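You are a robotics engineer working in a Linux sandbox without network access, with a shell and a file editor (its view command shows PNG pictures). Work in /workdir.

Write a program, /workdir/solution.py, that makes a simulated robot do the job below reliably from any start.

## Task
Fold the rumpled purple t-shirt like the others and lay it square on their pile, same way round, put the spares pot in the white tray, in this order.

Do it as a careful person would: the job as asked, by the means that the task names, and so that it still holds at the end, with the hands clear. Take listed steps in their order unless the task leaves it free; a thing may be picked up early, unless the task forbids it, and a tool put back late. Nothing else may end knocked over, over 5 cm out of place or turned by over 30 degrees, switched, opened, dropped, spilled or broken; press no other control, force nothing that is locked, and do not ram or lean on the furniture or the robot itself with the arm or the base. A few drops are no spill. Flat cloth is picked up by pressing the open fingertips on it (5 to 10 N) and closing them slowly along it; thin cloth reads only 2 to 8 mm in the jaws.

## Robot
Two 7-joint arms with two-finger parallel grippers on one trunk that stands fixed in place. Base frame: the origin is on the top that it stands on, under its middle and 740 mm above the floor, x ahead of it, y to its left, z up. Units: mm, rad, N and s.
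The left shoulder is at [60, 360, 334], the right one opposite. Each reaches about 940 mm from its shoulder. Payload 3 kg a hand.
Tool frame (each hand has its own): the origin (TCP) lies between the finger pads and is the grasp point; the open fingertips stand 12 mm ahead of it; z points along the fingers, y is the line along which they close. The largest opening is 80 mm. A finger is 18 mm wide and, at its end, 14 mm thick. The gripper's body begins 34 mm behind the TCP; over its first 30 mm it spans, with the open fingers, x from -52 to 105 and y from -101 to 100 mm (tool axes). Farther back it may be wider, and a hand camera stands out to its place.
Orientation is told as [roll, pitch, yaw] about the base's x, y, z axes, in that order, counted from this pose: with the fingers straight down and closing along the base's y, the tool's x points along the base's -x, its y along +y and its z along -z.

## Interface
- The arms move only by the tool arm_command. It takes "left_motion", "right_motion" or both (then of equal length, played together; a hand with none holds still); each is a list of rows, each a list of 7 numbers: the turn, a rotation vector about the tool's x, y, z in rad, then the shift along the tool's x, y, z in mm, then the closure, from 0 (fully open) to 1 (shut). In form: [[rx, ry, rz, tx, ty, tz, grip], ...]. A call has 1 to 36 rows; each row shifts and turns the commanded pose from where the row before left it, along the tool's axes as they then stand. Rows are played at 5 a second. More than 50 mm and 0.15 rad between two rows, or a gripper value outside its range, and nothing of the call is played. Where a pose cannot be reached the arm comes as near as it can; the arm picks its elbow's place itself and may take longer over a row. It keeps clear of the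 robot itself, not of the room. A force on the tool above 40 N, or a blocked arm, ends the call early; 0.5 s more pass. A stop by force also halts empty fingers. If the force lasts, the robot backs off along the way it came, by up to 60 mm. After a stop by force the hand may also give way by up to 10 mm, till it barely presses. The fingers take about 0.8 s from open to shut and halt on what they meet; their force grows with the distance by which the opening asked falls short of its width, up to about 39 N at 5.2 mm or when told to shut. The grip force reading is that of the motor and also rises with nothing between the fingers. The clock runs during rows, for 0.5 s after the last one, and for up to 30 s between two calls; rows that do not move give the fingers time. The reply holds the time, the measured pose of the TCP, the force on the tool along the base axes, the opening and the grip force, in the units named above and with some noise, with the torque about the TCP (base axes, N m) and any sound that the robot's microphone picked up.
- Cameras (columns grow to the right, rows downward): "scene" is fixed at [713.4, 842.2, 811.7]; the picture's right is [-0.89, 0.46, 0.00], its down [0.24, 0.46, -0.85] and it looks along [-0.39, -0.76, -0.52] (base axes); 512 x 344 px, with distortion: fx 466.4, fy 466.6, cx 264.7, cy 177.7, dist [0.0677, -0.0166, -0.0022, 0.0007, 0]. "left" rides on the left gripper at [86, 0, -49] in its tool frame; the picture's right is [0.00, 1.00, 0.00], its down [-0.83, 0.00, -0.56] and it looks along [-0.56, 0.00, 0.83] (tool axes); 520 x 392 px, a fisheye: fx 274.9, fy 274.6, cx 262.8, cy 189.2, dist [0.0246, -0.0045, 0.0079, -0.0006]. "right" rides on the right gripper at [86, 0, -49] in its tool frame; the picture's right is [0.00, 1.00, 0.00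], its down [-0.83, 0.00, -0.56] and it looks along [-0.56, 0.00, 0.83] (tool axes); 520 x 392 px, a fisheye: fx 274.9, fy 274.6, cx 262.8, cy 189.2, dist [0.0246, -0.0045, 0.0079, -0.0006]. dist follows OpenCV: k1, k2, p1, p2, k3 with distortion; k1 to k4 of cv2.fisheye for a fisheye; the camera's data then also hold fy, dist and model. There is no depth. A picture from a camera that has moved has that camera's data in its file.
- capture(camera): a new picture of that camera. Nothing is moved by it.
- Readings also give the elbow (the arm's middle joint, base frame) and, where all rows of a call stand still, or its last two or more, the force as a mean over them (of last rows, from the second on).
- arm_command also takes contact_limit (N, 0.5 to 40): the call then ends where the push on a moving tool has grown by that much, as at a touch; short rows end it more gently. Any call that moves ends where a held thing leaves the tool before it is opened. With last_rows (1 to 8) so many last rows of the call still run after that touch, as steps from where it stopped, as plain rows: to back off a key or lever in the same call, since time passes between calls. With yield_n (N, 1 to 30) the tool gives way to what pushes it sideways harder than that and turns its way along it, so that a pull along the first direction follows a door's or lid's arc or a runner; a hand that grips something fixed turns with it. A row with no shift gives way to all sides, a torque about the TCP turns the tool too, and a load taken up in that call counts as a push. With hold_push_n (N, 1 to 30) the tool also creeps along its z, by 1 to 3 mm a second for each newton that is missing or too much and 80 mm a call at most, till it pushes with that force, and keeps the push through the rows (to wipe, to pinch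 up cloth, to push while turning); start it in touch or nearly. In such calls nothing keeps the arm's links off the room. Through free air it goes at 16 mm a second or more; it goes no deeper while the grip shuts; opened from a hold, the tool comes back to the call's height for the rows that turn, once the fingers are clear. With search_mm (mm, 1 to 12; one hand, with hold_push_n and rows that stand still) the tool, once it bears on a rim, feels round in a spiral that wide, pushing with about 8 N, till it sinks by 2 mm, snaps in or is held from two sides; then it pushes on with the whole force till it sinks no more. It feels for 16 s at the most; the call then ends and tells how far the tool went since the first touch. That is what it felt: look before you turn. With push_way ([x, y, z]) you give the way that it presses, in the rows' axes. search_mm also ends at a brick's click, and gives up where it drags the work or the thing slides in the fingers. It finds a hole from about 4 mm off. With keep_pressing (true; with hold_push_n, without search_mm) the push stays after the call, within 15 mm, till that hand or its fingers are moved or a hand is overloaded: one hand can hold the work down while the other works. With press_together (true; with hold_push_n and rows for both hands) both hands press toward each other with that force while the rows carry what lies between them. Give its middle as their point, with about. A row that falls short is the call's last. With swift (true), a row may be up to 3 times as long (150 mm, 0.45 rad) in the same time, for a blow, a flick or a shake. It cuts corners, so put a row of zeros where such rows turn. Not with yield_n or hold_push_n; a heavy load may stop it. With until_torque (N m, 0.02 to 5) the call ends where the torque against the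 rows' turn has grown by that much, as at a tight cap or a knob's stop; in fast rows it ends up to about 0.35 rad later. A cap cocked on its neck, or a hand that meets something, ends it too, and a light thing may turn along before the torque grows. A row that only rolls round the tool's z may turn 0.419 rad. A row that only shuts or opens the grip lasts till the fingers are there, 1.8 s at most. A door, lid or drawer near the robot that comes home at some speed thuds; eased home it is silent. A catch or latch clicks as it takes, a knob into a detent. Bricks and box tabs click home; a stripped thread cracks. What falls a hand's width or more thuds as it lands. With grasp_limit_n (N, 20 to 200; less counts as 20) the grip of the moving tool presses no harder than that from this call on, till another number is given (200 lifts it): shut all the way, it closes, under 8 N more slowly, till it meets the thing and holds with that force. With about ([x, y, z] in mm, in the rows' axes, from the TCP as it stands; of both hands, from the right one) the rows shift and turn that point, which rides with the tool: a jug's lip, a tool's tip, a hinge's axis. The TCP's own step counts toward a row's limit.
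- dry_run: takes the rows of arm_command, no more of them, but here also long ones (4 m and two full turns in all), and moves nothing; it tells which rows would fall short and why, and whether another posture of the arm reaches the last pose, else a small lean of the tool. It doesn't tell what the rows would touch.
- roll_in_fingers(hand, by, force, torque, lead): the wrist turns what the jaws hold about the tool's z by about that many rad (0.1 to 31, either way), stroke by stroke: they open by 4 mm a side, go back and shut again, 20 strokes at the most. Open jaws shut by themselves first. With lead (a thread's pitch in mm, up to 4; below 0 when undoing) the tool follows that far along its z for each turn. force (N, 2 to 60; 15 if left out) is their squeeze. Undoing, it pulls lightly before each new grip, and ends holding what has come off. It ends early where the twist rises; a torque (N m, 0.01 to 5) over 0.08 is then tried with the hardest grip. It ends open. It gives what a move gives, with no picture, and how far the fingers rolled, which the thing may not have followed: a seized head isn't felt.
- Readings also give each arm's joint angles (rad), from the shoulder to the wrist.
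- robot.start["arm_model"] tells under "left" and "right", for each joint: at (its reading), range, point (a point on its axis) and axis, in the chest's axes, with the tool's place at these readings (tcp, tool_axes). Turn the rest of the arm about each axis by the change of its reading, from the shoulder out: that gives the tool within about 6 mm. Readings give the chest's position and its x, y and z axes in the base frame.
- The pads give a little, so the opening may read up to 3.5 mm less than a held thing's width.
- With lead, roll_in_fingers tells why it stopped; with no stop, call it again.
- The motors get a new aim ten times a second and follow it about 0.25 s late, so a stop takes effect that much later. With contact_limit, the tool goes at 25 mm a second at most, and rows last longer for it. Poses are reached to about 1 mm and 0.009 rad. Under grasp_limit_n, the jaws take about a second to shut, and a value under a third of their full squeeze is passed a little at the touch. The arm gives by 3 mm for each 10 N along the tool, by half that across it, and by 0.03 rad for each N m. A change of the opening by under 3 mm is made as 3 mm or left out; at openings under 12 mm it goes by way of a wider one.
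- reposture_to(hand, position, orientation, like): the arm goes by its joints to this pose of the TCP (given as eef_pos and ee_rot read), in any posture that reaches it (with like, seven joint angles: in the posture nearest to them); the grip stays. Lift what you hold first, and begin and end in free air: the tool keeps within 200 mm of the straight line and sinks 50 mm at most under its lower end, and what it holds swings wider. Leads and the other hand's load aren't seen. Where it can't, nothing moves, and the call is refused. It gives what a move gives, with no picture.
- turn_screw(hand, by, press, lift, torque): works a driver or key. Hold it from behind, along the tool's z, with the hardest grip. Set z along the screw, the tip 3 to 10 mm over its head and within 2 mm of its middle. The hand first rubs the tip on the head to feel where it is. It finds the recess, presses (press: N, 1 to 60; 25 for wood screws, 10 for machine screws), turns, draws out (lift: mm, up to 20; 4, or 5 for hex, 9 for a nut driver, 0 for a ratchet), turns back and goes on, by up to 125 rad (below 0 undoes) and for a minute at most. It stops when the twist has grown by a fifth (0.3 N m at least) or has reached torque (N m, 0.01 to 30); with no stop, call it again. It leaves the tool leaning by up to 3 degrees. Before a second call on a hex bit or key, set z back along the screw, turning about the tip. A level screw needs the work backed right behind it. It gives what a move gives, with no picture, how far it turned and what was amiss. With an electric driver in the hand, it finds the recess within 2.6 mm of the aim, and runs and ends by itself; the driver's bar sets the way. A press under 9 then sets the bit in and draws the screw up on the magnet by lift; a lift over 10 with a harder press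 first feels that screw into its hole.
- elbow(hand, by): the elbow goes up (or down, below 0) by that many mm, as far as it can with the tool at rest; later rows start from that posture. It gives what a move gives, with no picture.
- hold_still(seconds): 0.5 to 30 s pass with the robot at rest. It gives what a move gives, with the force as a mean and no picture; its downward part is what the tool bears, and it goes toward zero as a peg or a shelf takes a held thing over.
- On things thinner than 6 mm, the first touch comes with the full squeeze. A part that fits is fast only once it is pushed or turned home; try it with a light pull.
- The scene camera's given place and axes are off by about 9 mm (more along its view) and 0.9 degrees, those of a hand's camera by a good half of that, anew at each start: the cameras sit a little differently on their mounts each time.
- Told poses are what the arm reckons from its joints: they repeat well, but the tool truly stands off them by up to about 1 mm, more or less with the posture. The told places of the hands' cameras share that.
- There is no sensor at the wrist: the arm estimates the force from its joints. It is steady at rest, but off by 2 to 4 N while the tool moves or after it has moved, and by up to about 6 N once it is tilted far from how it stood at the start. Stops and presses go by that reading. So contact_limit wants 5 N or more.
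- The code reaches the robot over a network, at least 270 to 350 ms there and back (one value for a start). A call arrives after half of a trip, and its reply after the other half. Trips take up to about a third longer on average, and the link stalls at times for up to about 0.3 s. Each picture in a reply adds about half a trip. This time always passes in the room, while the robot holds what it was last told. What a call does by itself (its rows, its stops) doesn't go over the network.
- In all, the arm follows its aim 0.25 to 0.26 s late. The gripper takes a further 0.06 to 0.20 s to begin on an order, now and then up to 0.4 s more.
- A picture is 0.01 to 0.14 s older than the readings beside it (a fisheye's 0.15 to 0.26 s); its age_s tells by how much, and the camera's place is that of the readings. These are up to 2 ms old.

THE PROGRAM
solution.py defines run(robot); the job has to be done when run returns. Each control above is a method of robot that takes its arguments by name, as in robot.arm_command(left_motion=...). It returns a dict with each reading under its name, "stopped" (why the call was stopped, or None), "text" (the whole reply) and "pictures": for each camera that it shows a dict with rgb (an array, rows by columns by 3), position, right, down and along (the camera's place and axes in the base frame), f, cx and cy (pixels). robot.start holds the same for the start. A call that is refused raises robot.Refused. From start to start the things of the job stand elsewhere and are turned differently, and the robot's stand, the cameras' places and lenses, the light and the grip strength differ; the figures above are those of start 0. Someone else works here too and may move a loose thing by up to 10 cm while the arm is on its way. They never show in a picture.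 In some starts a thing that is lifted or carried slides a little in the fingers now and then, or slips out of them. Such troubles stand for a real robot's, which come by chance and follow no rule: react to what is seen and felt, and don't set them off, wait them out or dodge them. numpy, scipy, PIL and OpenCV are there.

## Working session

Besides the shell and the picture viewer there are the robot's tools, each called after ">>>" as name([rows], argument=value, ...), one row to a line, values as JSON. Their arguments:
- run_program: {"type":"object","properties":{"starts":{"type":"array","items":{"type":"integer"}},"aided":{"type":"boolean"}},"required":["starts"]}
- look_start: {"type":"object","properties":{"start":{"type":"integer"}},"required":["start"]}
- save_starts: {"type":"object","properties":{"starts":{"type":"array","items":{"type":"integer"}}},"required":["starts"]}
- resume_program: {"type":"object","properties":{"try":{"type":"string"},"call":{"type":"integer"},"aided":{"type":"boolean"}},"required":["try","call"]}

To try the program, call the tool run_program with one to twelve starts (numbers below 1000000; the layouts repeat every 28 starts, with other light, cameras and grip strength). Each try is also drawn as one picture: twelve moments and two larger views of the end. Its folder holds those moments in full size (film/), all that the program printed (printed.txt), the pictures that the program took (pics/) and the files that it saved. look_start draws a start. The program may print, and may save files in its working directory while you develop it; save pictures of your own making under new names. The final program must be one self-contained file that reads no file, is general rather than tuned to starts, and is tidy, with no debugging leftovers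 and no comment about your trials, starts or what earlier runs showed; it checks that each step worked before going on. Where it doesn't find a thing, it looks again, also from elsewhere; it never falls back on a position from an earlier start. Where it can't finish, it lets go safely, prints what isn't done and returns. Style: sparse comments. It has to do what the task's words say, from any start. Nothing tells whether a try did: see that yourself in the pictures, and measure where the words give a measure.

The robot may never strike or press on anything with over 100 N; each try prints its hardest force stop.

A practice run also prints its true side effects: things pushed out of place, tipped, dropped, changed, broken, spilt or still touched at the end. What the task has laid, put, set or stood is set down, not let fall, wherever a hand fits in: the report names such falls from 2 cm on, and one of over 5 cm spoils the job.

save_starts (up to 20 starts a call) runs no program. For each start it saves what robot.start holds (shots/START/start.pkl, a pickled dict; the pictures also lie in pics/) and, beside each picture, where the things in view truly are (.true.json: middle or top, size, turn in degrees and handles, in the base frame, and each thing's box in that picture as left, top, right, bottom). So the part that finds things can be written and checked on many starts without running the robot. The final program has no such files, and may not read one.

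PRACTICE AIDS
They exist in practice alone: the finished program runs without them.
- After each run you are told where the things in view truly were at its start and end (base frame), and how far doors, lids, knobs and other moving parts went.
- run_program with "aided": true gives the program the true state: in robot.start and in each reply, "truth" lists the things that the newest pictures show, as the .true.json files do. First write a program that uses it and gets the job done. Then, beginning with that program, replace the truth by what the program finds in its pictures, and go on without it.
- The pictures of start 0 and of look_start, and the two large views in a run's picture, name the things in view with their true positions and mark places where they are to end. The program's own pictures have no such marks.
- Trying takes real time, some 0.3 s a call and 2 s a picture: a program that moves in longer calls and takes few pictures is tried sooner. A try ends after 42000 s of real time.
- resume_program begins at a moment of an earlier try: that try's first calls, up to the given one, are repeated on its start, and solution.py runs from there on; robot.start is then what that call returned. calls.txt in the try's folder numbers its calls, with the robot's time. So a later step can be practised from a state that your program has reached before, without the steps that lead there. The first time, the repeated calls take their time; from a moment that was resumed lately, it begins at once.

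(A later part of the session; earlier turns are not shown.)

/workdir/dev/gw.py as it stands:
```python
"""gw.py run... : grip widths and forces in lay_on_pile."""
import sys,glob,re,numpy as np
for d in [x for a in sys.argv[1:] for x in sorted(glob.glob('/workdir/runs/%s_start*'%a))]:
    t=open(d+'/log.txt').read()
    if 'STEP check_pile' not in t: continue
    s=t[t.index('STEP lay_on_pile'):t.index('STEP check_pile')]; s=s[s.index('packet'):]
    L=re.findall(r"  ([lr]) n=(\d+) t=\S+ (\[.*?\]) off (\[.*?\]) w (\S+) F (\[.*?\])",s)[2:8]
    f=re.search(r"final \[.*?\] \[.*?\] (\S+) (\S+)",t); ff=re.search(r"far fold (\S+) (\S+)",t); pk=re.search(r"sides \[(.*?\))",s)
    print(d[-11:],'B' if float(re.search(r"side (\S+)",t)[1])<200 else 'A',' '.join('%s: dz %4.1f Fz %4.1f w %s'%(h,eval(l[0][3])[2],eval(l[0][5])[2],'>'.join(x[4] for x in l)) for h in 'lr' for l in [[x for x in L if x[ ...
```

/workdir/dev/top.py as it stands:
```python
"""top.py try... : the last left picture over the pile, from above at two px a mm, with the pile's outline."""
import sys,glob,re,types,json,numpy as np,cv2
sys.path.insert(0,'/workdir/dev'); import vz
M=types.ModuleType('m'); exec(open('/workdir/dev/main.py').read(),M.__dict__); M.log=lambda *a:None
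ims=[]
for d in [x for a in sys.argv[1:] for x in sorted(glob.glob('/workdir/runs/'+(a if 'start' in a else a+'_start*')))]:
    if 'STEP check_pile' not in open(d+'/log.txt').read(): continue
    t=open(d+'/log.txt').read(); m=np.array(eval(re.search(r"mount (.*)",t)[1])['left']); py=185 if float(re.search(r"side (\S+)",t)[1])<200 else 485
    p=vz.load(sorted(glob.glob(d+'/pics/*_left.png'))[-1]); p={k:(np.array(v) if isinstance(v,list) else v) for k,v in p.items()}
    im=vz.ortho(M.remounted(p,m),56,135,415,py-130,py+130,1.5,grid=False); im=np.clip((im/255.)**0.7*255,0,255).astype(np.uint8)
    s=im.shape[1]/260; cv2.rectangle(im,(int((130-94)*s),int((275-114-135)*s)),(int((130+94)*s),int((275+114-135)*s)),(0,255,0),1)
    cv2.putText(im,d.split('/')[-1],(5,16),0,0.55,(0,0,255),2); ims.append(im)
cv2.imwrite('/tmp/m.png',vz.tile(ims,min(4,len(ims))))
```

>>> run_program(starts=[96,97,98,99,100,101,102,103,104,105,106,107])

```text
start 96: the program ran to its end; ended at 281 s after 115 calls; force stops 0; side effects: none; picture: runs/068_start96/film.png
truly, at the start (base frame, mm): purple t-shirt middle [284.0, 91.0, 22.0], its own corners (two of the hem, then the upper outer ends) [[339.0, 96.0, 3.0], [278.0, 87.0, 2.0], [273.0, 161.0, 1.0], [287.0, -32.0, 2.0]], the middle of its top edge [229.0, 73.0, 2.0], 22% lying open; spares pot middle [48.0, -167.0, 17.0], turned -101.0 degrees; order tray top [300.0, -258.0, 4.0], turned 111.0 degrees; white tray middle [300.0, -258.0, 11.0], turned 111.0 degrees
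truly, at the end (base frame, mm): purple t-shirt middle [277.0, 487.0, 57.0], its own corners (two of the hem, then the upper outer ends) [[188.0, 453.0, 43.0], [191.0, 508.0, 49.0], [236.0, 419.0, 72.0], [223.0, 558.0, 55.0]], the middle of its top edge [165.0, 469.0, 43.0], 25% lying open; spares pot middle [295.0, -266.0, 21.0], turned -171.0 degrees; order tray top [300.0, -258.0, 4.0], turned 111.0 degrees; white tray middle [300.0, -258.0, 11.0], turned 111.0 degrees; folded purple t-shirt middle [275.0, 485.0, 31.0], turned 91.0 degrees; folded purple t-shirt middle [265.0, 481.0, 10.0], turned 89.0 degrees

start 97: the program ran to its end; ended at 275 s after 128 calls; force stops 0; side effects: none; picture: runs/068_start97/film.png
truly, at the start (base frame, mm): purple t-shirt middle [280.0, 43.0, 22.0], its own corners (two of the hem, then the upper outer ends) [[334.0, 54.0, 3.0], [274.0, 39.0, 2.0], [263.0, 111.0, 1.0], [295.0, -79.0, 2.0]], the middle of its top edge [227.0, 20.0, 2.0], 22% lying open; spares pot middle [120.0, -233.0, 17.0], turned 157.0 degrees; order tray top [307.0, -194.0, 4.0], turned -44.0 degrees; white tray middle [307.0, -194.0, 11.0], turned -44.0 degrees
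truly, at the end (base frame, mm): purple t-shirt middle [280.0, 490.0, 55.0], its own corners (two of the hem, then the upper outer ends) [[201.0, 444.0, 46.0], [200.0, 528.0, 45.0], [220.0, 434.0, 65.0], [216.0, 561.0, 54.0]], the middle of its top edge [160.0, 483.0, 40.0], 26% lying open; spares pot middle [309.0, -199.0, 21.0], turned 145.0 degrees; order tray top [307.0, -194.0, 4.0], turned -44.0 degrees; white tray middle [307.0, -194.0, 11.0], turned -44.0 degrees; folded purple t-shirt middle [276.0, 485.0, 31.0], turned 91.0 degrees; folded purple t-shirt middle [265.0, 480.0, 10.0], turned 89.0 degrees

start 98: the program ran to its end; ended at 263 s after 117 calls; force stops 0; side effects: none; picture: runs/068_start98/film.png
truly, at the start (base frame, mm): purple t-shirt middle [300.0, -230.0, 22.0], its own corners (two of the hem, then the upper outer ends) [[355.0, -222.0, 3.0], [295.0, -234.0, 2.0], [286.0, -161.0, 1.0], [310.0, -352.0, 2.0]], the middle of its top edge [246.0, -251.0, 2.0], 22% lying open; spares pot middle [153.0, -620.0, 17.0], turned 41.0 degrees; order tray top [336.0, -552.0, 4.0], turned 117.0 degrees
truly, at the end (base frame, mm): purple t-shirt middle [281.0, 188.0, 57.0], its own corners (two of the hem, then the upper outer ends) [[202.0, 149.0, 43.0], [181.0, 224.0, 43.0], [239.0, 122.0, 69.0], [237.0, 256.0, 63.0]], the middle of its top edge [170.0, 180.0, 43.0], 25% lying open; spares pot middle [337.0, -552.0, 21.0], turned 41.0 degrees; order tray top [336.0, -552.0, 4.0], turned 117.0 degrees; white tray middle [336.0, -552.0, 11.0], turned 117.0 degrees; folded purple t-shirt middle [275.0, 185.0, 31.0], turned 91.0 degrees; folded purple t-shirt middle [265.0, 181.0, 10.0], turned 89.0 degrees

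start 99: the program ran to its end; ended at 282 s after 117 calls; force stops 0; side effects: none; picture: runs/068_start99/film.png
truly, at the start (base frame, mm): purple t-shirt middle [242.0, 20.0, 22.0], its own corners (two of the hem, then the upper outer ends) [[295.0, 36.0, 3.0], [237.0, 15.0, 2.0], [218.0, 86.0, 1.0], [269.0, -100.0, 2.0]], the middle of its top edge [191.0, -8.0, 2.0], 22% lying open; spares pot middle [168.0, -202.0, 17.0], turned 45.0 degrees; order tray top [316.0, -244.0, 4.0], turned -169.0 degrees; white tray middle [316.0, -244.0, 11.0], turned -169.0 degrees
truly, at the end (base frame, mm): purple t-shirt middle [284.0, 493.0, 56.0], its own corners (two of the hem, then the upper outer ends) [[206.0, 461.0, 46.0], [199.0, 534.0, 43.0], [238.0, 430.0, 71.0], [240.0, 569.0, 55.0]], the middle of its top edge [179.0, 483.0, 43.0], 24% lying open; spares pot middle [309.0, -244.0, 21.0], turned 5.0 degrees; order tray top [316.0, -244.0, 4.0], turned -169.0 degrees; white tray middle [316.0, -244.0, 11.0], turned -169.0 degrees; folded purple t-shirt middle [275.0, 485.0, 31.0], turned 91.0 degrees; folded purple t-shirt middle [265.0, 481.0, 10.0], turned 89.0 degrees

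start 100: the program ran to its end; ended at 290 s after 117 calls; force stops 0; side effects: none; picture: runs/068_start100/film.png
truly, at the start (base frame, mm): purple t-shirt middle [277.0, 143.0, 22.0], its own corners (two of the hem, then the upper outer ends) [[330.0, 159.0, 3.0], [272.0, 138.0, 2.0], [253.0, 209.0, 1.0], [304.0, 23.0, 2.0]], the middle of its top edge [226.0, 115.0, 2.0], 22% lying open; spares pot middle [86.0, -82.0, 17.0], turned -57.0 degrees; order tray top [394.0, -273.0, 4.0], turned 95.0 degrees; white tray middle [394.0, -273.0, 11.0], turned 95.0 degrees
truly, at the end (base frame, mm): purple t-shirt middle [282.0, 496.0, 56.0], its own corners (two of the hem, then the upper outer ends) [[186.0, 490.0, 43.0], [194.0, 537.0, 48.0], [239.0, 428.0, 68.0], [244.0, 568.0, 61.0]], the middle of its top edge [170.0, 487.0, 43.0], 25% lying open; spares pot middle [394.0, -278.0, 21.0], turned -67.0 degrees; order tray top [394.0, -273.0, 4.0], turned 95.0 degrees; white tray middle [394.0, -273.0, 11.0], turned 95.0 degrees; folded purple t-shirt middle [275.0, 485.0, 31.0], turned 91.0 degrees; folded purple t-shirt middle [265.0, 481.0, 10.0], turned 89.0 degrees

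start 101: the program ran to its end; ended at 290 s after 123 calls; force stops 0; side effects: none; picture: runs/068_start101/film.png
truly, at the start (base frame, mm): purple t-shirt middle [237.0, 117.0, 22.0], its own corners (two of the hem, then the upper outer ends) [[291.0, 129.0, 3.0], [231.0, 113.0, 2.0], [218.0, 185.0, 1.0], [255.0, -4.0, 2.0]], the middle of its top edge [184.0, 93.0, 2.0], 22% lying open; spares pot middle [139.0, -145.0, 17.0], turned 121.0 degrees; order tray top [302.0, -216.0, 4.0], turned 92.0 degrees; white tray middle [302.0, -216.0, 11.0], turned 92.0 degrees
truly, at the end (base frame, mm): purple t-shirt middle [282.0, 485.0, 58.0], its own corners (two of the hem, then the upper outer ends) [[198.0, 446.0, 52.0], [221.0, 527.0, 43.0], [230.0, 419.0, 69.0], [221.0, 565.0, 52.0]], the middle of its top edge [168.0, 454.0, 43.0], 25% lying open; spares pot middle [304.0, -222.0, 21.0], turned 110.0 degrees; order tray top [302.0, -216.0, 4.0], turned 92.0 degrees; white tray middle [302.0, -216.0, 11.0], turned 92.0 degrees; folded purple t-shirt middle [275.0, 485.0, 31.0], turned 91.0 degrees; folded purple t-shirt middle [265.0, 481.0, 10.0], turned 89.0 degrees
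Not done: folding the shirt on to the pile, because the finished pile was not found.

start 102: the program ran to its end; ended at 273 s after 115 calls; force stops 0; side effects: none; picture: runs/068_start102/film.png
truly, at the start (base frame, mm): purple t-shirt middle [212.0, 24.0, 22.0], its own corners (two of the hem, then the upper outer ends) [[261.0, 51.0, 3.0], [209.0, 18.0, 2.0], [175.0, 83.0, 1.0], [265.0, -87.0, 1.0]], the middle of its top edge [169.0, -15.0, 2.0], 22% lying open; spares pot middle [118.0, -141.0, 17.0], turned 32.0 degrees; order tray top [335.0, -316.0, 4.0], turned 65.0 degrees; white tray middle [335.0, -316.0, 11.0], turned 65.0 degrees
truly, at the end (base frame, mm): purple t-shirt middle [276.0, 488.0, 57.0], its own corners (two of the hem, then the upper outer ends) [[195.0, 451.0, 43.0], [181.0, 544.0, 43.0], [226.0, 428.0, 71.0], [220.0, 548.0, 60.0]], the middle of its top edge [168.0, 466.0, 43.0], 25% lying open; spares pot middle [333.0, -320.0, 21.0], turned 11.0 degrees; order tray top [335.0, -316.0, 4.0], turned 65.0 degrees; white tray middle [335.0, -316.0, 11.0], turned 65.0 degrees; folded purple t-shirt middle [275.0, 485.0, 31.0], turned 91.0 degrees; folded purple t-shirt middle [265.0, 481.0, 10.0], turned 89.0 degrees

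start 103: the program ran to its end; ended at 274 s after 113 calls; force stops 0; side effects: none; picture: runs/068_start103/film.png
truly, at the start (base frame, mm): purple t-shirt middle [302.0, -194.0, 22.0], its own corners (two of the hem, then the upper outer ends) [[357.0, -183.0, 3.0], [296.0, -198.0, 2.0], [285.0, -126.0, 1.0], [316.0, -316.0, 2.0]], the middle of its top edge [249.0, -217.0, 2.0], 22% lying open; spares pot middle [112.0, -581.0, 17.0], turned -134.0 degrees; order tray top [286.0, -548.0, 4.0], turned 104.0 degrees; white tray middle [286.0, -548.0, 11.0], turned 104.0 degrees
truly, at the end (base frame, mm): purple t-shirt middle [281.0, 189.0, 55.0], its own corners (two of the hem, then the upper outer ends) [[202.0, 162.0, 46.0], [196.0, 206.0, 46.0], [230.0, 124.0, 69.0], [227.0, 252.0, 58.0]], the middle of its top edge [165.0, 183.0, 43.0], 26% lying open; spares pot middle [286.0, -552.0, 21.0], turned -115.0 degrees; order tray top [286.0, -548.0, 4.0], turned 104.0 degrees; white tray middle [286.0, -548.0, 11.0], turned 104.0 degrees; folded purple t-shirt middle [275.0, 185.0, 31.0], turned 91.0 degrees; folded purple t-shirt middle [265.0, 181.0, 10.0], turned 89.0 degrees

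start 104: the program ran to its end; ended at 278 s after 119 calls; force stops 0; side effects: none; picture: runs/068_start104/film.png
truly, at the start (base frame, mm): purple t-shirt middle [286.0, 78.0, 22.0], its own corners (two of the hem, then the upper outer ends) [[340.0, 92.0, 3.0], [281.0, 73.0, 2.0], [265.0, 145.0, 1.0], [309.0, -43.0, 2.0]], the middle of its top edge [235.0, 52.0, 2.0], 22% lying open; spares pot middle [288.0, -369.0, 17.0], turned 28.0 degrees; order tray top [178.0, -149.0, 4.0], turned 20.0 degrees
truly, at the end (base frame, mm): purple t-shirt middle [283.0, 486.0, 55.0], its own corners (two of the hem, then the upper outer ends) [[191.0, 448.0, 46.0], [198.0, 528.0, 43.0], [236.0, 426.0, 60.0], [240.0, 536.0, 58.0]], the middle of its top edge [167.0, 486.0, 43.0], 26% lying open; spares pot middle [178.0, -150.0, 21.0], turned 29.0 degrees; order tray top [178.0, -149.0, 4.0], turned 20.0 degrees; white tray middle [178.0, -149.0, 11.0], turned 20.0 degrees; folded purple t-shirt middle [275.0, 485.0, 31.0], turned 91.0 degrees; folded purple t-shirt middle [265.0, 481.0, 10.0], turned 89.0 degrees

start 105: the program ran to its end; ended at 287 s after 121 calls; force stops 0; side effects: none; picture: runs/068_start105/film.png
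truly, at the start (base frame, mm): purple t-shirt middle [277.0, 157.0, 22.0], its own corners (two of the hem, then the upper outer ends) [[322.0, 189.0, 3.0], [274.0, 150.0, 2.0], [233.0, 211.0, 1.0], [343.0, 53.0, 2.0]], the middle of its top edge [239.0, 113.0, 2.0], 22% lying open; spares pot middle [104.0, -213.0, 17.0], turned 63.0 degrees; order tray top [321.0, -135.0, 4.0], turned 125.0 degrees; white tray middle [321.0, -135.0, 11.0], turned 125.0 degrees
truly, at the end (base frame, mm): purple t-shirt middle [283.0, 489.0, 56.0], its own corners (two of the hem, then the upper outer ends) [[180.0, 446.0, 50.0], [191.0, 526.0, 45.0], [229.0, 432.0, 69.0], [240.0, 565.0, 61.0]], the middle of its top edge [168.0, 476.0, 43.0], 25% lying open; spares pot middle [322.0, -142.0, 21.0], turned 12.0 degrees; order tray top [321.0, -135.0, 4.0], turned 125.0 degrees; white tray middle [321.0, -135.0, 11.0], turned 125.0 degrees; folded purple t-shirt middle [275.0, 485.0, 31.0], turned 91.0 degrees; folded purple t-shirt middle [265.0, 481.0, 10.0], turned 89.0 degrees

start 106: the program ran to its end; ended at 263 s after 115 calls; force stops 0; side effects: none; picture: runs/068_start106/film.png
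truly, at the start (base frame, mm): purple t-shirt middle [266.0, -175.0, 22.0], its own corners (two of the hem, then the upper outer ends) [[321.0, -166.0, 3.0], [261.0, -179.0, 2.0], [251.0, -106.0, 1.0], [277.0, -297.0, 2.0]], the middle of its top edge [212.0, -196.0, 2.0], 22% lying open; spares pot middle [54.0, -631.0, 17.0], turned 17.0 degrees; order tray top [228.0, -585.0, 4.0], turned 71.0 degrees; white tray middle [228.0, -585.0, 11.0], turned 71.0 degrees; folded purple t-shirt middle [275.0, 185.0, 31.0], turned 91.0 degrees; folded purple t-shirt middle [265.0, 181.0, 10.0], turned 89.0 degrees
truly, at the end (base frame, mm): purple t-shirt middle [281.0, 185.0, 56.0], its own corners (two of the hem, then the upper outer ends) [[198.0, 123.0, 47.0], [194.0, 205.0, 43.0], [234.0, 126.0, 72.0], [222.0, 246.0, 61.0]], the middle of its top edge [166.0, 187.0, 43.0], 26% lying open; spares pot middle [226.0, -584.0, 21.0], turned 26.0 degrees; order tray top [228.0, -585.0, 4.0], turned 71.0 degrees; white tray middle [228.0, -585.0, 11.0], turned 71.0 degrees; folded purple t-shirt middle [275.0, 185.0, 31.0], turned 91.0 degrees; folded purple t-shirt middle [265.0, 181.0, 10.0], turned 89.0 degrees

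start 107: the program ran to its end; ended at 267 s after 115 calls; force stops 0; side effects: none; picture: runs/068_start107/film.png
truly, at the start (base frame, mm): purple t-shirt middle [216.0, 87.0, 22.0], its own corners (two of the hem, then the upper outer ends) [[269.0, 104.0, 3.0], [211.0, 82.0, 2.0], [192.0, 153.0, 1.0], [244.0, -33.0, 2.0]], the middle of its top edge [165.0, 59.0, 2.0], 22% lying open; spares pot middle [146.0, -230.0, 17.0], turned 54.0 degrees; order tray top [189.0, -124.0, 4.0], turned 172.0 degrees
truly, at the end (base frame, mm): purple t-shirt middle [276.0, 488.0, 58.0], its own corners (two of the hem, then the upper outer ends) [[194.0, 466.0, 49.0], [199.0, 530.0, 46.0], [228.0, 419.0, 68.0], [231.0, 560.0, 58.0]], the middle of its top edge [162.0, 474.0, 42.0], 25% lying open; spares pot middle [182.0, -128.0, 21.0], turned 25.0 degrees; order tray top [189.0, -124.0, 4.0], turned 172.0 degrees; white tray middle [189.0, -124.0, 11.0], turned 172.0 degrees; folded purple t-shirt middle [275.0, 485.0, 31.0], turned 91.0 degrees; folded purple t-shirt middle [265.0, 481.0, 10.0], turned 89.0 degrees
```

```bash
cd /workdir/dev; python3 gw.py 068 | cut -c1-200; for d in ../runs/068_start*; do echo ${d##*start} $(grep -h '^hang lead' $d/log.txt) $(grep -h '^final' $d/log.txt) $(grep -hE 'EMPTY|MISSED|SETBACK|TEXT' $d/log.txt | cut -c1-150); done; grep -h calibrate ../runs/068_start*/log.txt | sed 's/.*\] \([0-9.]*\) \[/\1 [/' | tr '\n' ' '; python3 top.py 068
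```

```text
68_start100 A l: dz  3.9 Fz  6.6 w 7.5>6.8>6.6 r: dz  4.7 Fz 13.2 w 6.8>6.2>6.2 | fold 71.62 (-80, 80) | seen 190.05
68_start101 A l: dz  4.0 Fz 10.6 w 6.8>6.4>6.4 r: dz  4.0 Fz 12.7 w 7.2>6.8>6.4 | fold 63.5 (-76, 76) | seen None
68_start102 A l: dz  7.2 Fz  1.2 w 7.9>7.4>7.3 r: dz  4.8 Fz 12.5 w 7.3>6.8>6.7 | fold 73.25 (-81, 81) | seen 198.13
68_start103 B l: dz  3.5 Fz  7.4 w 7.5>7.0>6.8 r: dz  3.9 Fz 12.9 w 7.7>7.3>7.0 | fold 74.77 (-80, 79) | seen 180.0
68_start104 A l: dz  3.8 Fz  9.1 w 7.7>7.3>7.0 r: dz  4.9 Fz 13.9 w 8.4>7.3>7.3 | fold 78.85 (-82, 83) | seen 187.0
68_start105 A l: dz  9.0 Fz  0.4 w 47.9>47.9>7.3 r: dz  5.5 Fz  3.2 w 47.5>47.6>7.0 | fold 69.69 (-79, 79) | seen 179.0
68_start106 B l: dz  3.5 Fz  6.5 w 7.4>7.0>7.0 r: dz  4.4 Fz 15.1 w 9.0>7.0>7.0 | fold 75.25 (-80, 78) | seen 184.4
68_start107 A l: dz  5.9 Fz  3.7 w 7.5>7.0>6.8 r: dz  5.4 Fz 13.3 w 8.8>7.7>7.5 | fold 71.66 (-78, 78) | seen 186.0
068_start96 A l: dz  5.1 Fz  5.1 w 6.7>6.4>6.2 r: dz  5.1 Fz 13.1 w 6.4>6.0>5.8 | fold 67.32 (-78, 78) | seen 179.73
068_start97 A l: dz  3.6 Fz  8.0 w 7.0>6.6>6.3 r: dz  5.9 Fz 14.8 w 6.6>6.6>6.3 | fold 69.83 (-77, 78) | seen 182.28
068_start98 B l: dz  3.8 Fz  6.3 w 7.0>6.6>6.2 r: dz  3.9 Fz 11.2 w 8.6>7.4>7.0 | fold 74.49 (-82, 82) | seen 183.5
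068_start99 A l: dz  3.3 Fz  9.7 w 8.6>8.2>7.7 r: dz  4.3 Fz 14.0 w 7.9>7.2>7.0 | fold 67.16 (-83, 82) | seen 191.03
100 hang lead 3.19 rise 2.33 corner 80.34 short 7.66 spread 57 final [277.58, 493.0] [1.0, -0.03] 224.06 190.05 from [280.99, 487.24] EMPTY ['right'] EMPTY ['right'] TEXT stopped in row 6 (right hand): the force on the tool changed by as much as was asked; the commanded pose now lies on the row's line, as far al
101 hang lead 7.2 rise 3.94 corner 77.12 short 10.88 spread 57 EMPTY ['right'] TEXT out of reach ['left hand out of reach, approached as far as the arm can: row 5 (row 5: the arm would meet the other arm; short by 8.0 mm and 0 TEXT stopped in row 6 (right hand): the force on the tool changed by as much as was asked; the commanded pose now lies on the row's line, as far al
102 hang lead -5.82 rise 4.81 corner 75.38 short 12.62 spread 57 final [274.38, 492.75] [1.0, 0.08] 227.54 198.13 from [279.64, 484.42] EMPTY ['right'] TEXT stopped in row 6 (right hand): the force on the tool changed by as much as was asked; the commanded pose now lies on the row's line, as far al
103 hang lead 1.24 rise 4.47 corner 76.06 short 11.94 spread 57 final [280.0, 188.0] [1.0, 0.0] 226.0 180.0 from [282.4, 184.5] TEXT stopped in row 6 (right hand): the force on the tool changed by as much as was asked; the commanded pose now lies on the row's line, as far al
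104 hang lead 0.63 rise 0.0 corner 87.59 short 0.41 spread 57 final [278.5, 483.5] [1.0, 0.0] 227.0 187.0 from [281.37, 482.81] TEXT out of reach ['left hand out of reach, approached as far as the arm can: row 5 (row 5: the arm would meet the other arm; short by 8.0 mm and 0 TEXT stopped in row 6 (right hand): the force on the tool changed by as much as was asked; the commanded pose now lies on the row's line, as far al
105 hang lead 0.82 rise 6.59 corner 71.82 short 16.18 spread 57 final [280.5, 486.5] [1.0, 0.0] 225.0 179.0 from [281.65, 484.31] TEXT out of reach ['left hand out of reach, approached as far as the arm can: row 3 (row 3: the arm would meet the other arm; short by 4.0 mm and 0 TEXT out of reach ['left hand out of reach, approached as far as the arm can: row 1 (row 1: the arm would meet the other arm; short by 5.0 mm and 0 TEXT stopped in row 6 (right hand): the force on the tool changed by as much as was asked; the commanded pose now lies on the row's line, as far al
106 hang lead 4.35 rise 2.74 corner 79.53 short 8.47 spread 57 final [279.56, 181.89] [1.0, -0.02] 223.33 184.4 from [282.0, 182.96] TEXT stopped in row 6 (right hand): the force on the tool changed by as much as was asked; the commanded pose now lies on the row's line, as far al
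107 hang lead 0.37 rise 2.14 corner 80.73 short 7.27 spread 57 final [273.5, 491.0] [1.0, 0.0] 225.0 186.0 from [279.45, 484.04] EMPTY ['right'] TEXT stopped in row 6 (right hand): the force on the tool changed by as much as was asked; the commanded pose now lies on the row's line, as far al
96 hang lead 2.31 rise 4.6 corner 75.79 short 12.21 spread 57 final [274.36, 485.62] [1.0, 0.06] 228.35 179.73 from [279.97, 483.53] EMPTY ['right'] TEXT stopped in row 6 (right hand): the force on the tool changed by as much as was asked; the commanded pose now lies on the row's line, as far al
97 hang lead 0.14 rise 7.77 corner 69.47 short 18.53 spread 57 final [277.66, 488.5] [1.0, -0.01] 222.25 182.28 from [280.59, 484.63] TEXT out of reach ['left hand out of reach, approached as far as the arm can: row 5 (row 5: the arm would meet the other arm; short by 8.0 mm and 0 TEXT stopped in row 6 (right hand): the force on the tool changed by as much as was asked; the commanded pose now lies on the row's line, as far al
98 hang lead 1.4 rise 0.19 corner 84.62 short 3.38 spread 57 final [276.79, 186.18] [1.0, 0.03] 226.81 183.5 from [280.59, 184.53] EMPTY ['right'] EMPTY ['right'] TEXT stopped in row 6 (right hand): the force on the tool changed by as much as was asked; the commanded pose now lies on the row's line, as far al
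99 hang lead 4.26 rise 2.42 corner 80.15 short 7.85 spread 57 final [280.19, 489.82] [1.0, -0.01] 225.31 191.03 from [280.2, 485.63] EMPTY ['right'] EMPTY ['right'] TEXT stopped in row 6 (right hand): the force on the tool changed by as much as was asked; the commanded pose now lies on the row's line, as far al
1.81 ['+++', '+++', '-++', '+++'] 1.41 ['+-+', '+-+', '+-+', '+-+'] 1.65 ['+++', '+++', '-++', '-++'] 0.96 ['+-+', '+-+', '+++', '+-+'] 1.76 ['+++', '-++', '-++', '-++'] 0.83 ['+-+', '+-+', '+++', '+-+'] 1.18 ['-++', '+++', '-++', '-++'] 2.09 ['+++', '+-+', '+-+', '+-+'] 1.55 ['+++', '+++', '-++', '-++'] 1.86 ['+-+', '+-+', '+++', '+-+'] 1.54 ['+++', '+++', '-++', '-++'] 1.57 ['+-+', '+-+', '+-+', '+-+'] 1.53 ['-++', '+++', '-++', '-++'] 1.11 ['+++', '+-+', '+++', '+-+'] 1.91 ['+++', '+++', '-++', '-++'] 1.32 ['+-+', '+-+', '+++', '+-+'] 1.37 ['+++', '+++', '+++', '-++'] 0.9 ['+-+', '+-+', '+-+', '+-+'] 2.18 ['+++', '+++', '-++', '-++'] 1.59 ['+-+', '+-+', '+++', '+-+'] 2.11 ['-++', '+++', '+++', '-++'] 1.13 ['+++', '+-+', '+++', '+-+'] 2.08 ['+++', '+++', '-++', '-++'] 1.38 ['+-+', '+-+', '+++', '+-+'] 
```

View /tmp/m.png

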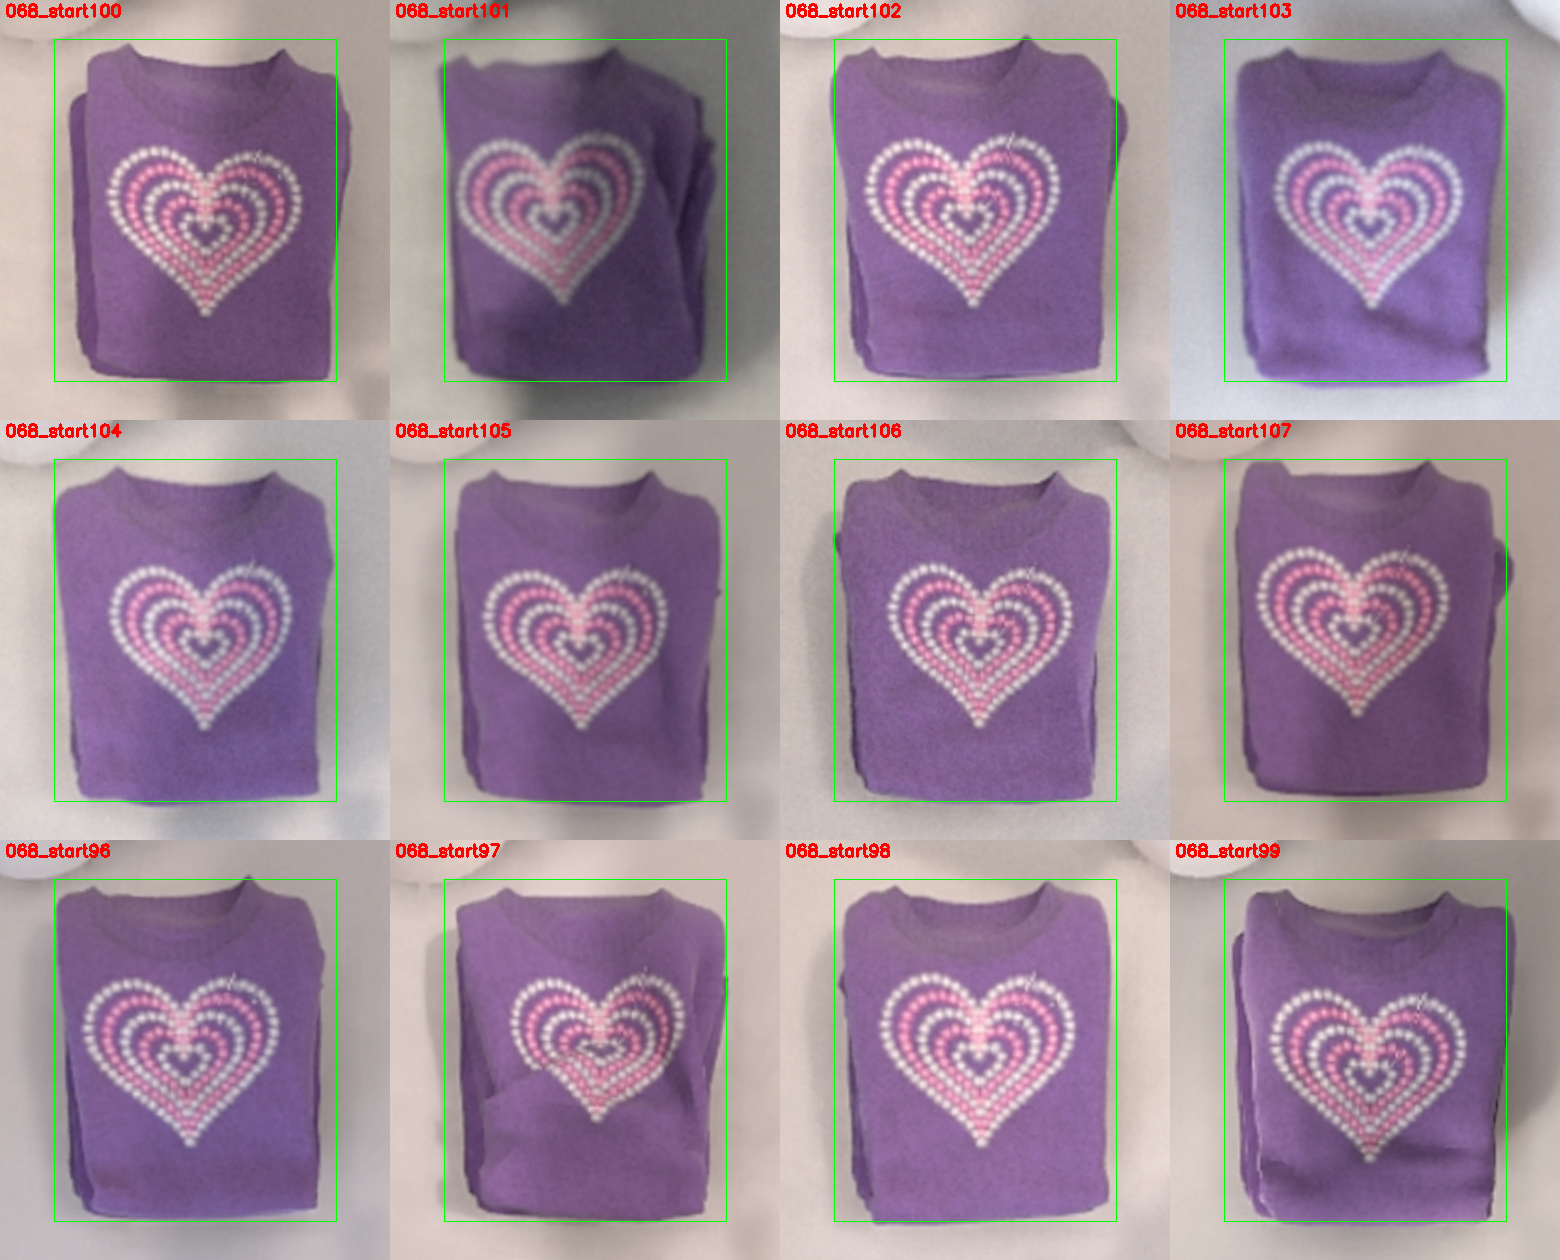

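```bash
cd /workdir/runs; for n in 97 101 104 105; do echo == $n; grep -nE "^STEP|out of reach" 068_start$n/log.txt | grep -B1 "out of reach" | cut -c1-420; done; for n in 98 99 100 96 103; do echo == $n; sed -n '/^STEP fold_far_side/,/^far fold/p' 068_start$n/log.txt | grep -vE "look|^  l " | sed 's/ q .*//' | cut -c1-190; done
```

```text
== 97
112:STEP lay_on_pile
126:   TEXT out of reach ['left hand out of reach, approached as far as the arm can: row 5 (row 5: the arm would meet the other arm; short by 8.0 mm and 0.0 rad)']
== 101
115:STEP lay_on_pile
129:   TEXT out of reach ['left hand out of reach, approached as far as the arm can: row 5 (row 5: the arm would meet the other arm; short by 8.0 mm and 0.0 rad)']
== 104
112:STEP lay_on_pile
126:   TEXT out of reach ['left hand out of reach, approached as far as the arm can: row 5 (row 5: the arm would meet the other arm; short by 8.0 mm and 0.0 rad)']
== 105
112:STEP lay_on_pile
128:   TEXT out of reach ['left hand out of reach, approached as far as the arm can: row 3 (row 3: the arm would meet the other arm; short by 4.0 mm and 0.0 rad)']
131:   TEXT out of reach ['left hand out of reach, approached as far as the arm can: row 1 (row 1: the arm would meet the other arm; short by 5.0 mm and 0.0 rad)']
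== 98
STEP fold_far_side
shirt neck [385.85, 69.91] hem [490.0, -367.0] diag 449.16 axis 84.6 near v [-101, -100, -93, -88, -81, -87, -88]
  r n=8 t=103.2 [477.0, -355.0, 90.5] off [0.0, 0.58, 0.5] w 31.6 F [0.7, -1.1, -2.2]
tip [483.0, -32.33, -140.25] [481.86, -43.36, -142.36] 0.85 [[483.0, -44.0, -141.0], [483.0, -42.0, -141.0], [483.0, -42.0, -141.0]]
  r n=10 t=120.8 [477.9, -355.5, 14.8] off [0.9, 0.08, 2.5] w 0.8 F [-0.8, -0.5, 4.7]
   EMPTY ['right']
  r n=3 t=122.2 [476.6, -355.8, 49.9] off [-0.4, -0.22, -0.1] w 30.8 F [-0.7, -1.0, -2.6]
  r n=9 t=130.4 [473.6, -350.0, 14.9] off [1.06, 0.18, 2.6] w 0.0 F [-0.9, 0.3, 6.3]
   EMPTY ['right']
  r n=3 t=131.8 [471.8, -350.2, 50.0] off [-0.74, -0.02, 0.0] w 30.0 F [0.4, -0.4, -1.8]
  r n=9 t=135.4 [469.6, -344.2, 14.8] off [1.52, 0.59, 2.5] w 2.7 F [1.0, 0.3, 6.9]
far fold 51.6 74.49 release -105.76 -61.53
== 99
STEP fold_far_side
shirt neck [389.91, 366.58] hem [482.0, -83.0] diag 458.91 axis 82.77 near v [-90, -94, -89, -83, -83, -94, -94]
  r n=7 t=114.2 [478.6, -70.7, 90.4] off [0.17, 0.76, 0.4] w 30.5 F [0.3, 1.7, 0.4]
tip [486.0, 256.99, -137.93] [482.33, 248.71, -140.87] 1.98 [[486.0, 249.0, -135.0], [486.0, 252.0, -136.0], [486.0, 253.0, -137.0]]
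  r n=10 t=128.8 [479.2, -70.7, 14.0] off [0.77, 0.76, 1.7] w 0.0 F [-2.1, 0.6, 5.0]
   EMPTY ['right']
  r n=3 t=130.3 [478.3, -70.7, 50.1] off [-0.13, 0.76, 0.1] w 30.0 F [0.5, 0.9, -1.8]
  r n=9 t=133.7 [475.2, -65.1, 14.4] off [1.06, 0.82, 2.1] w 1.9 F [-1.9, 0.6, 5.6]
   EMPTY ['right']
  r n=3 t=135.2 [474.9, -65.9, 49.5] off [0.76, 0.02, -0.5] w 30.0 F [1.4, 0.4, 0.1]
  r n=9 t=138.7 [470.4, -59.8, 14.6] off [0.55, 0.59, 2.3] w 2.2 F [0.6, 0.3, 6.5]
far fold 59.06 67.16 release -103.12 -77.49
== 100
STEP fold_far_side
shirt neck [384.87, 372.64] hem [483.0, -66.0] diag 449.48 axis 83.8 near v [-77, -89, -87, -82, -78, -89, -90]
  r n=7 t=111.6 [478.8, -54.8, 90.7] off [-0.2, -0.28, 0.7] w 31.5 F [0.6, -1.1, 1.1]
tip [485.0, 267.19, -135.83] [479.94, 255.79, -143.04] 0.4 [[485.0, 259.0, -134.0], [485.0, 258.0, -137.0], [485.0, 262.0, -136.0]]
  r n=10 t=126.1 [479.3, -54.2, 14.8] off [0.3, 0.32, 2.5] w 0.0 F [0.0, 0.3, 5.6]
   EMPTY ['right']
  r n=3 t=128.3 [478.9, -54.6, 49.4] off [-0.1, -0.08, -0.6] w 29.9 F [0.4, 0.1, -0.3]
  r n=9 t=136.8 [475.3, -47.8, 14.8] off [0.69, 1.27, 2.5] w 0.0 F [-0.2, -0.2, 6.1]
   EMPTY ['right']
  r n=3 t=138.3 [474.1, -48.9, 49.9] off [-0.51, 0.17, -0.1] w 29.9 F [-0.5, 0.3, 0.3]
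  r n=9 t=146.4 [470.9, -42.3, 14.7] off [0.67, 1.31, 2.4] w 8.1 F [0.1, -0.3, 7.3]
far fold 65.89 71.62 release -105.66 -72.74
== 96
STEP fold_far_side
shirt neck [388.99, 364.86] hem [468.0, -76.0] diag 447.89 axis 81.35 near v [-86, -86, -86, -83, -79, -92, -95]
  r n=7 t=107.1 [464.5, -65.3, 90.0] off [-0.21, -0.93, 0.0] w 31.5 F [0.4, -0.8, 1.1]
tip [483.0, 249.68, -137.23] [481.85, 238.92, -142.48] 3.01 [[483.0, 236.0, -143.0], [483.0, 241.0, -140.0], [483.0, 242.0, -140.0]]
  r n=10 t=125.5 [465.0, -64.6, 15.2] off [0.29, -0.23, 2.9] w 1.8 F [0.6, 0.3, 6.9]
   EMPTY ['right']
  r n=3 t=127.7 [464.6, -64.2, 50.2] off [-0.11, 0.17, 0.2] w 30.8 F [1.0, -0.1, 0.7]
  r n=9 t=135.7 [461.7, -57.8, 14.9] off [1.14, 0.94, 2.6] w 3.0 F [0.9, 0.2, 7.7]
far fold 67.03 67.32 release -105.34 -80.41
== 103
STEP fold_far_side
shirt neck [383.03, 58.33] hem [457.0, -377.0] diag 441.57 axis 80.83 near v [-70, -80, -80, -77, -73, -84, -90]
  r n=7 t=117.8 [453.4, -366.3, 90.4] off [-0.42, -0.96, 0.4] w 30.6 F [1.2, 0.9, 0.5]
tip [482.0, -58.88, -131.22] [483.88, -68.26, -142.06] 1.19 [[482.0, -71.0, -147.0], [482.0, -69.0, -144.0], [482.0, -69.0, -144.0]]
  r n=10 t=136.9 [453.8, -366.3, 15.5] off [-0.02, -0.96, 3.2] w 3.3 F [1.0, 0.2, 2.8]
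far fold 70.0 74.77 release -103.1 -71.02
```

```bash
cd /workdir/dev; python3 fin.py 068 97 101 102 105 96 99
```

```text
(no output)
```

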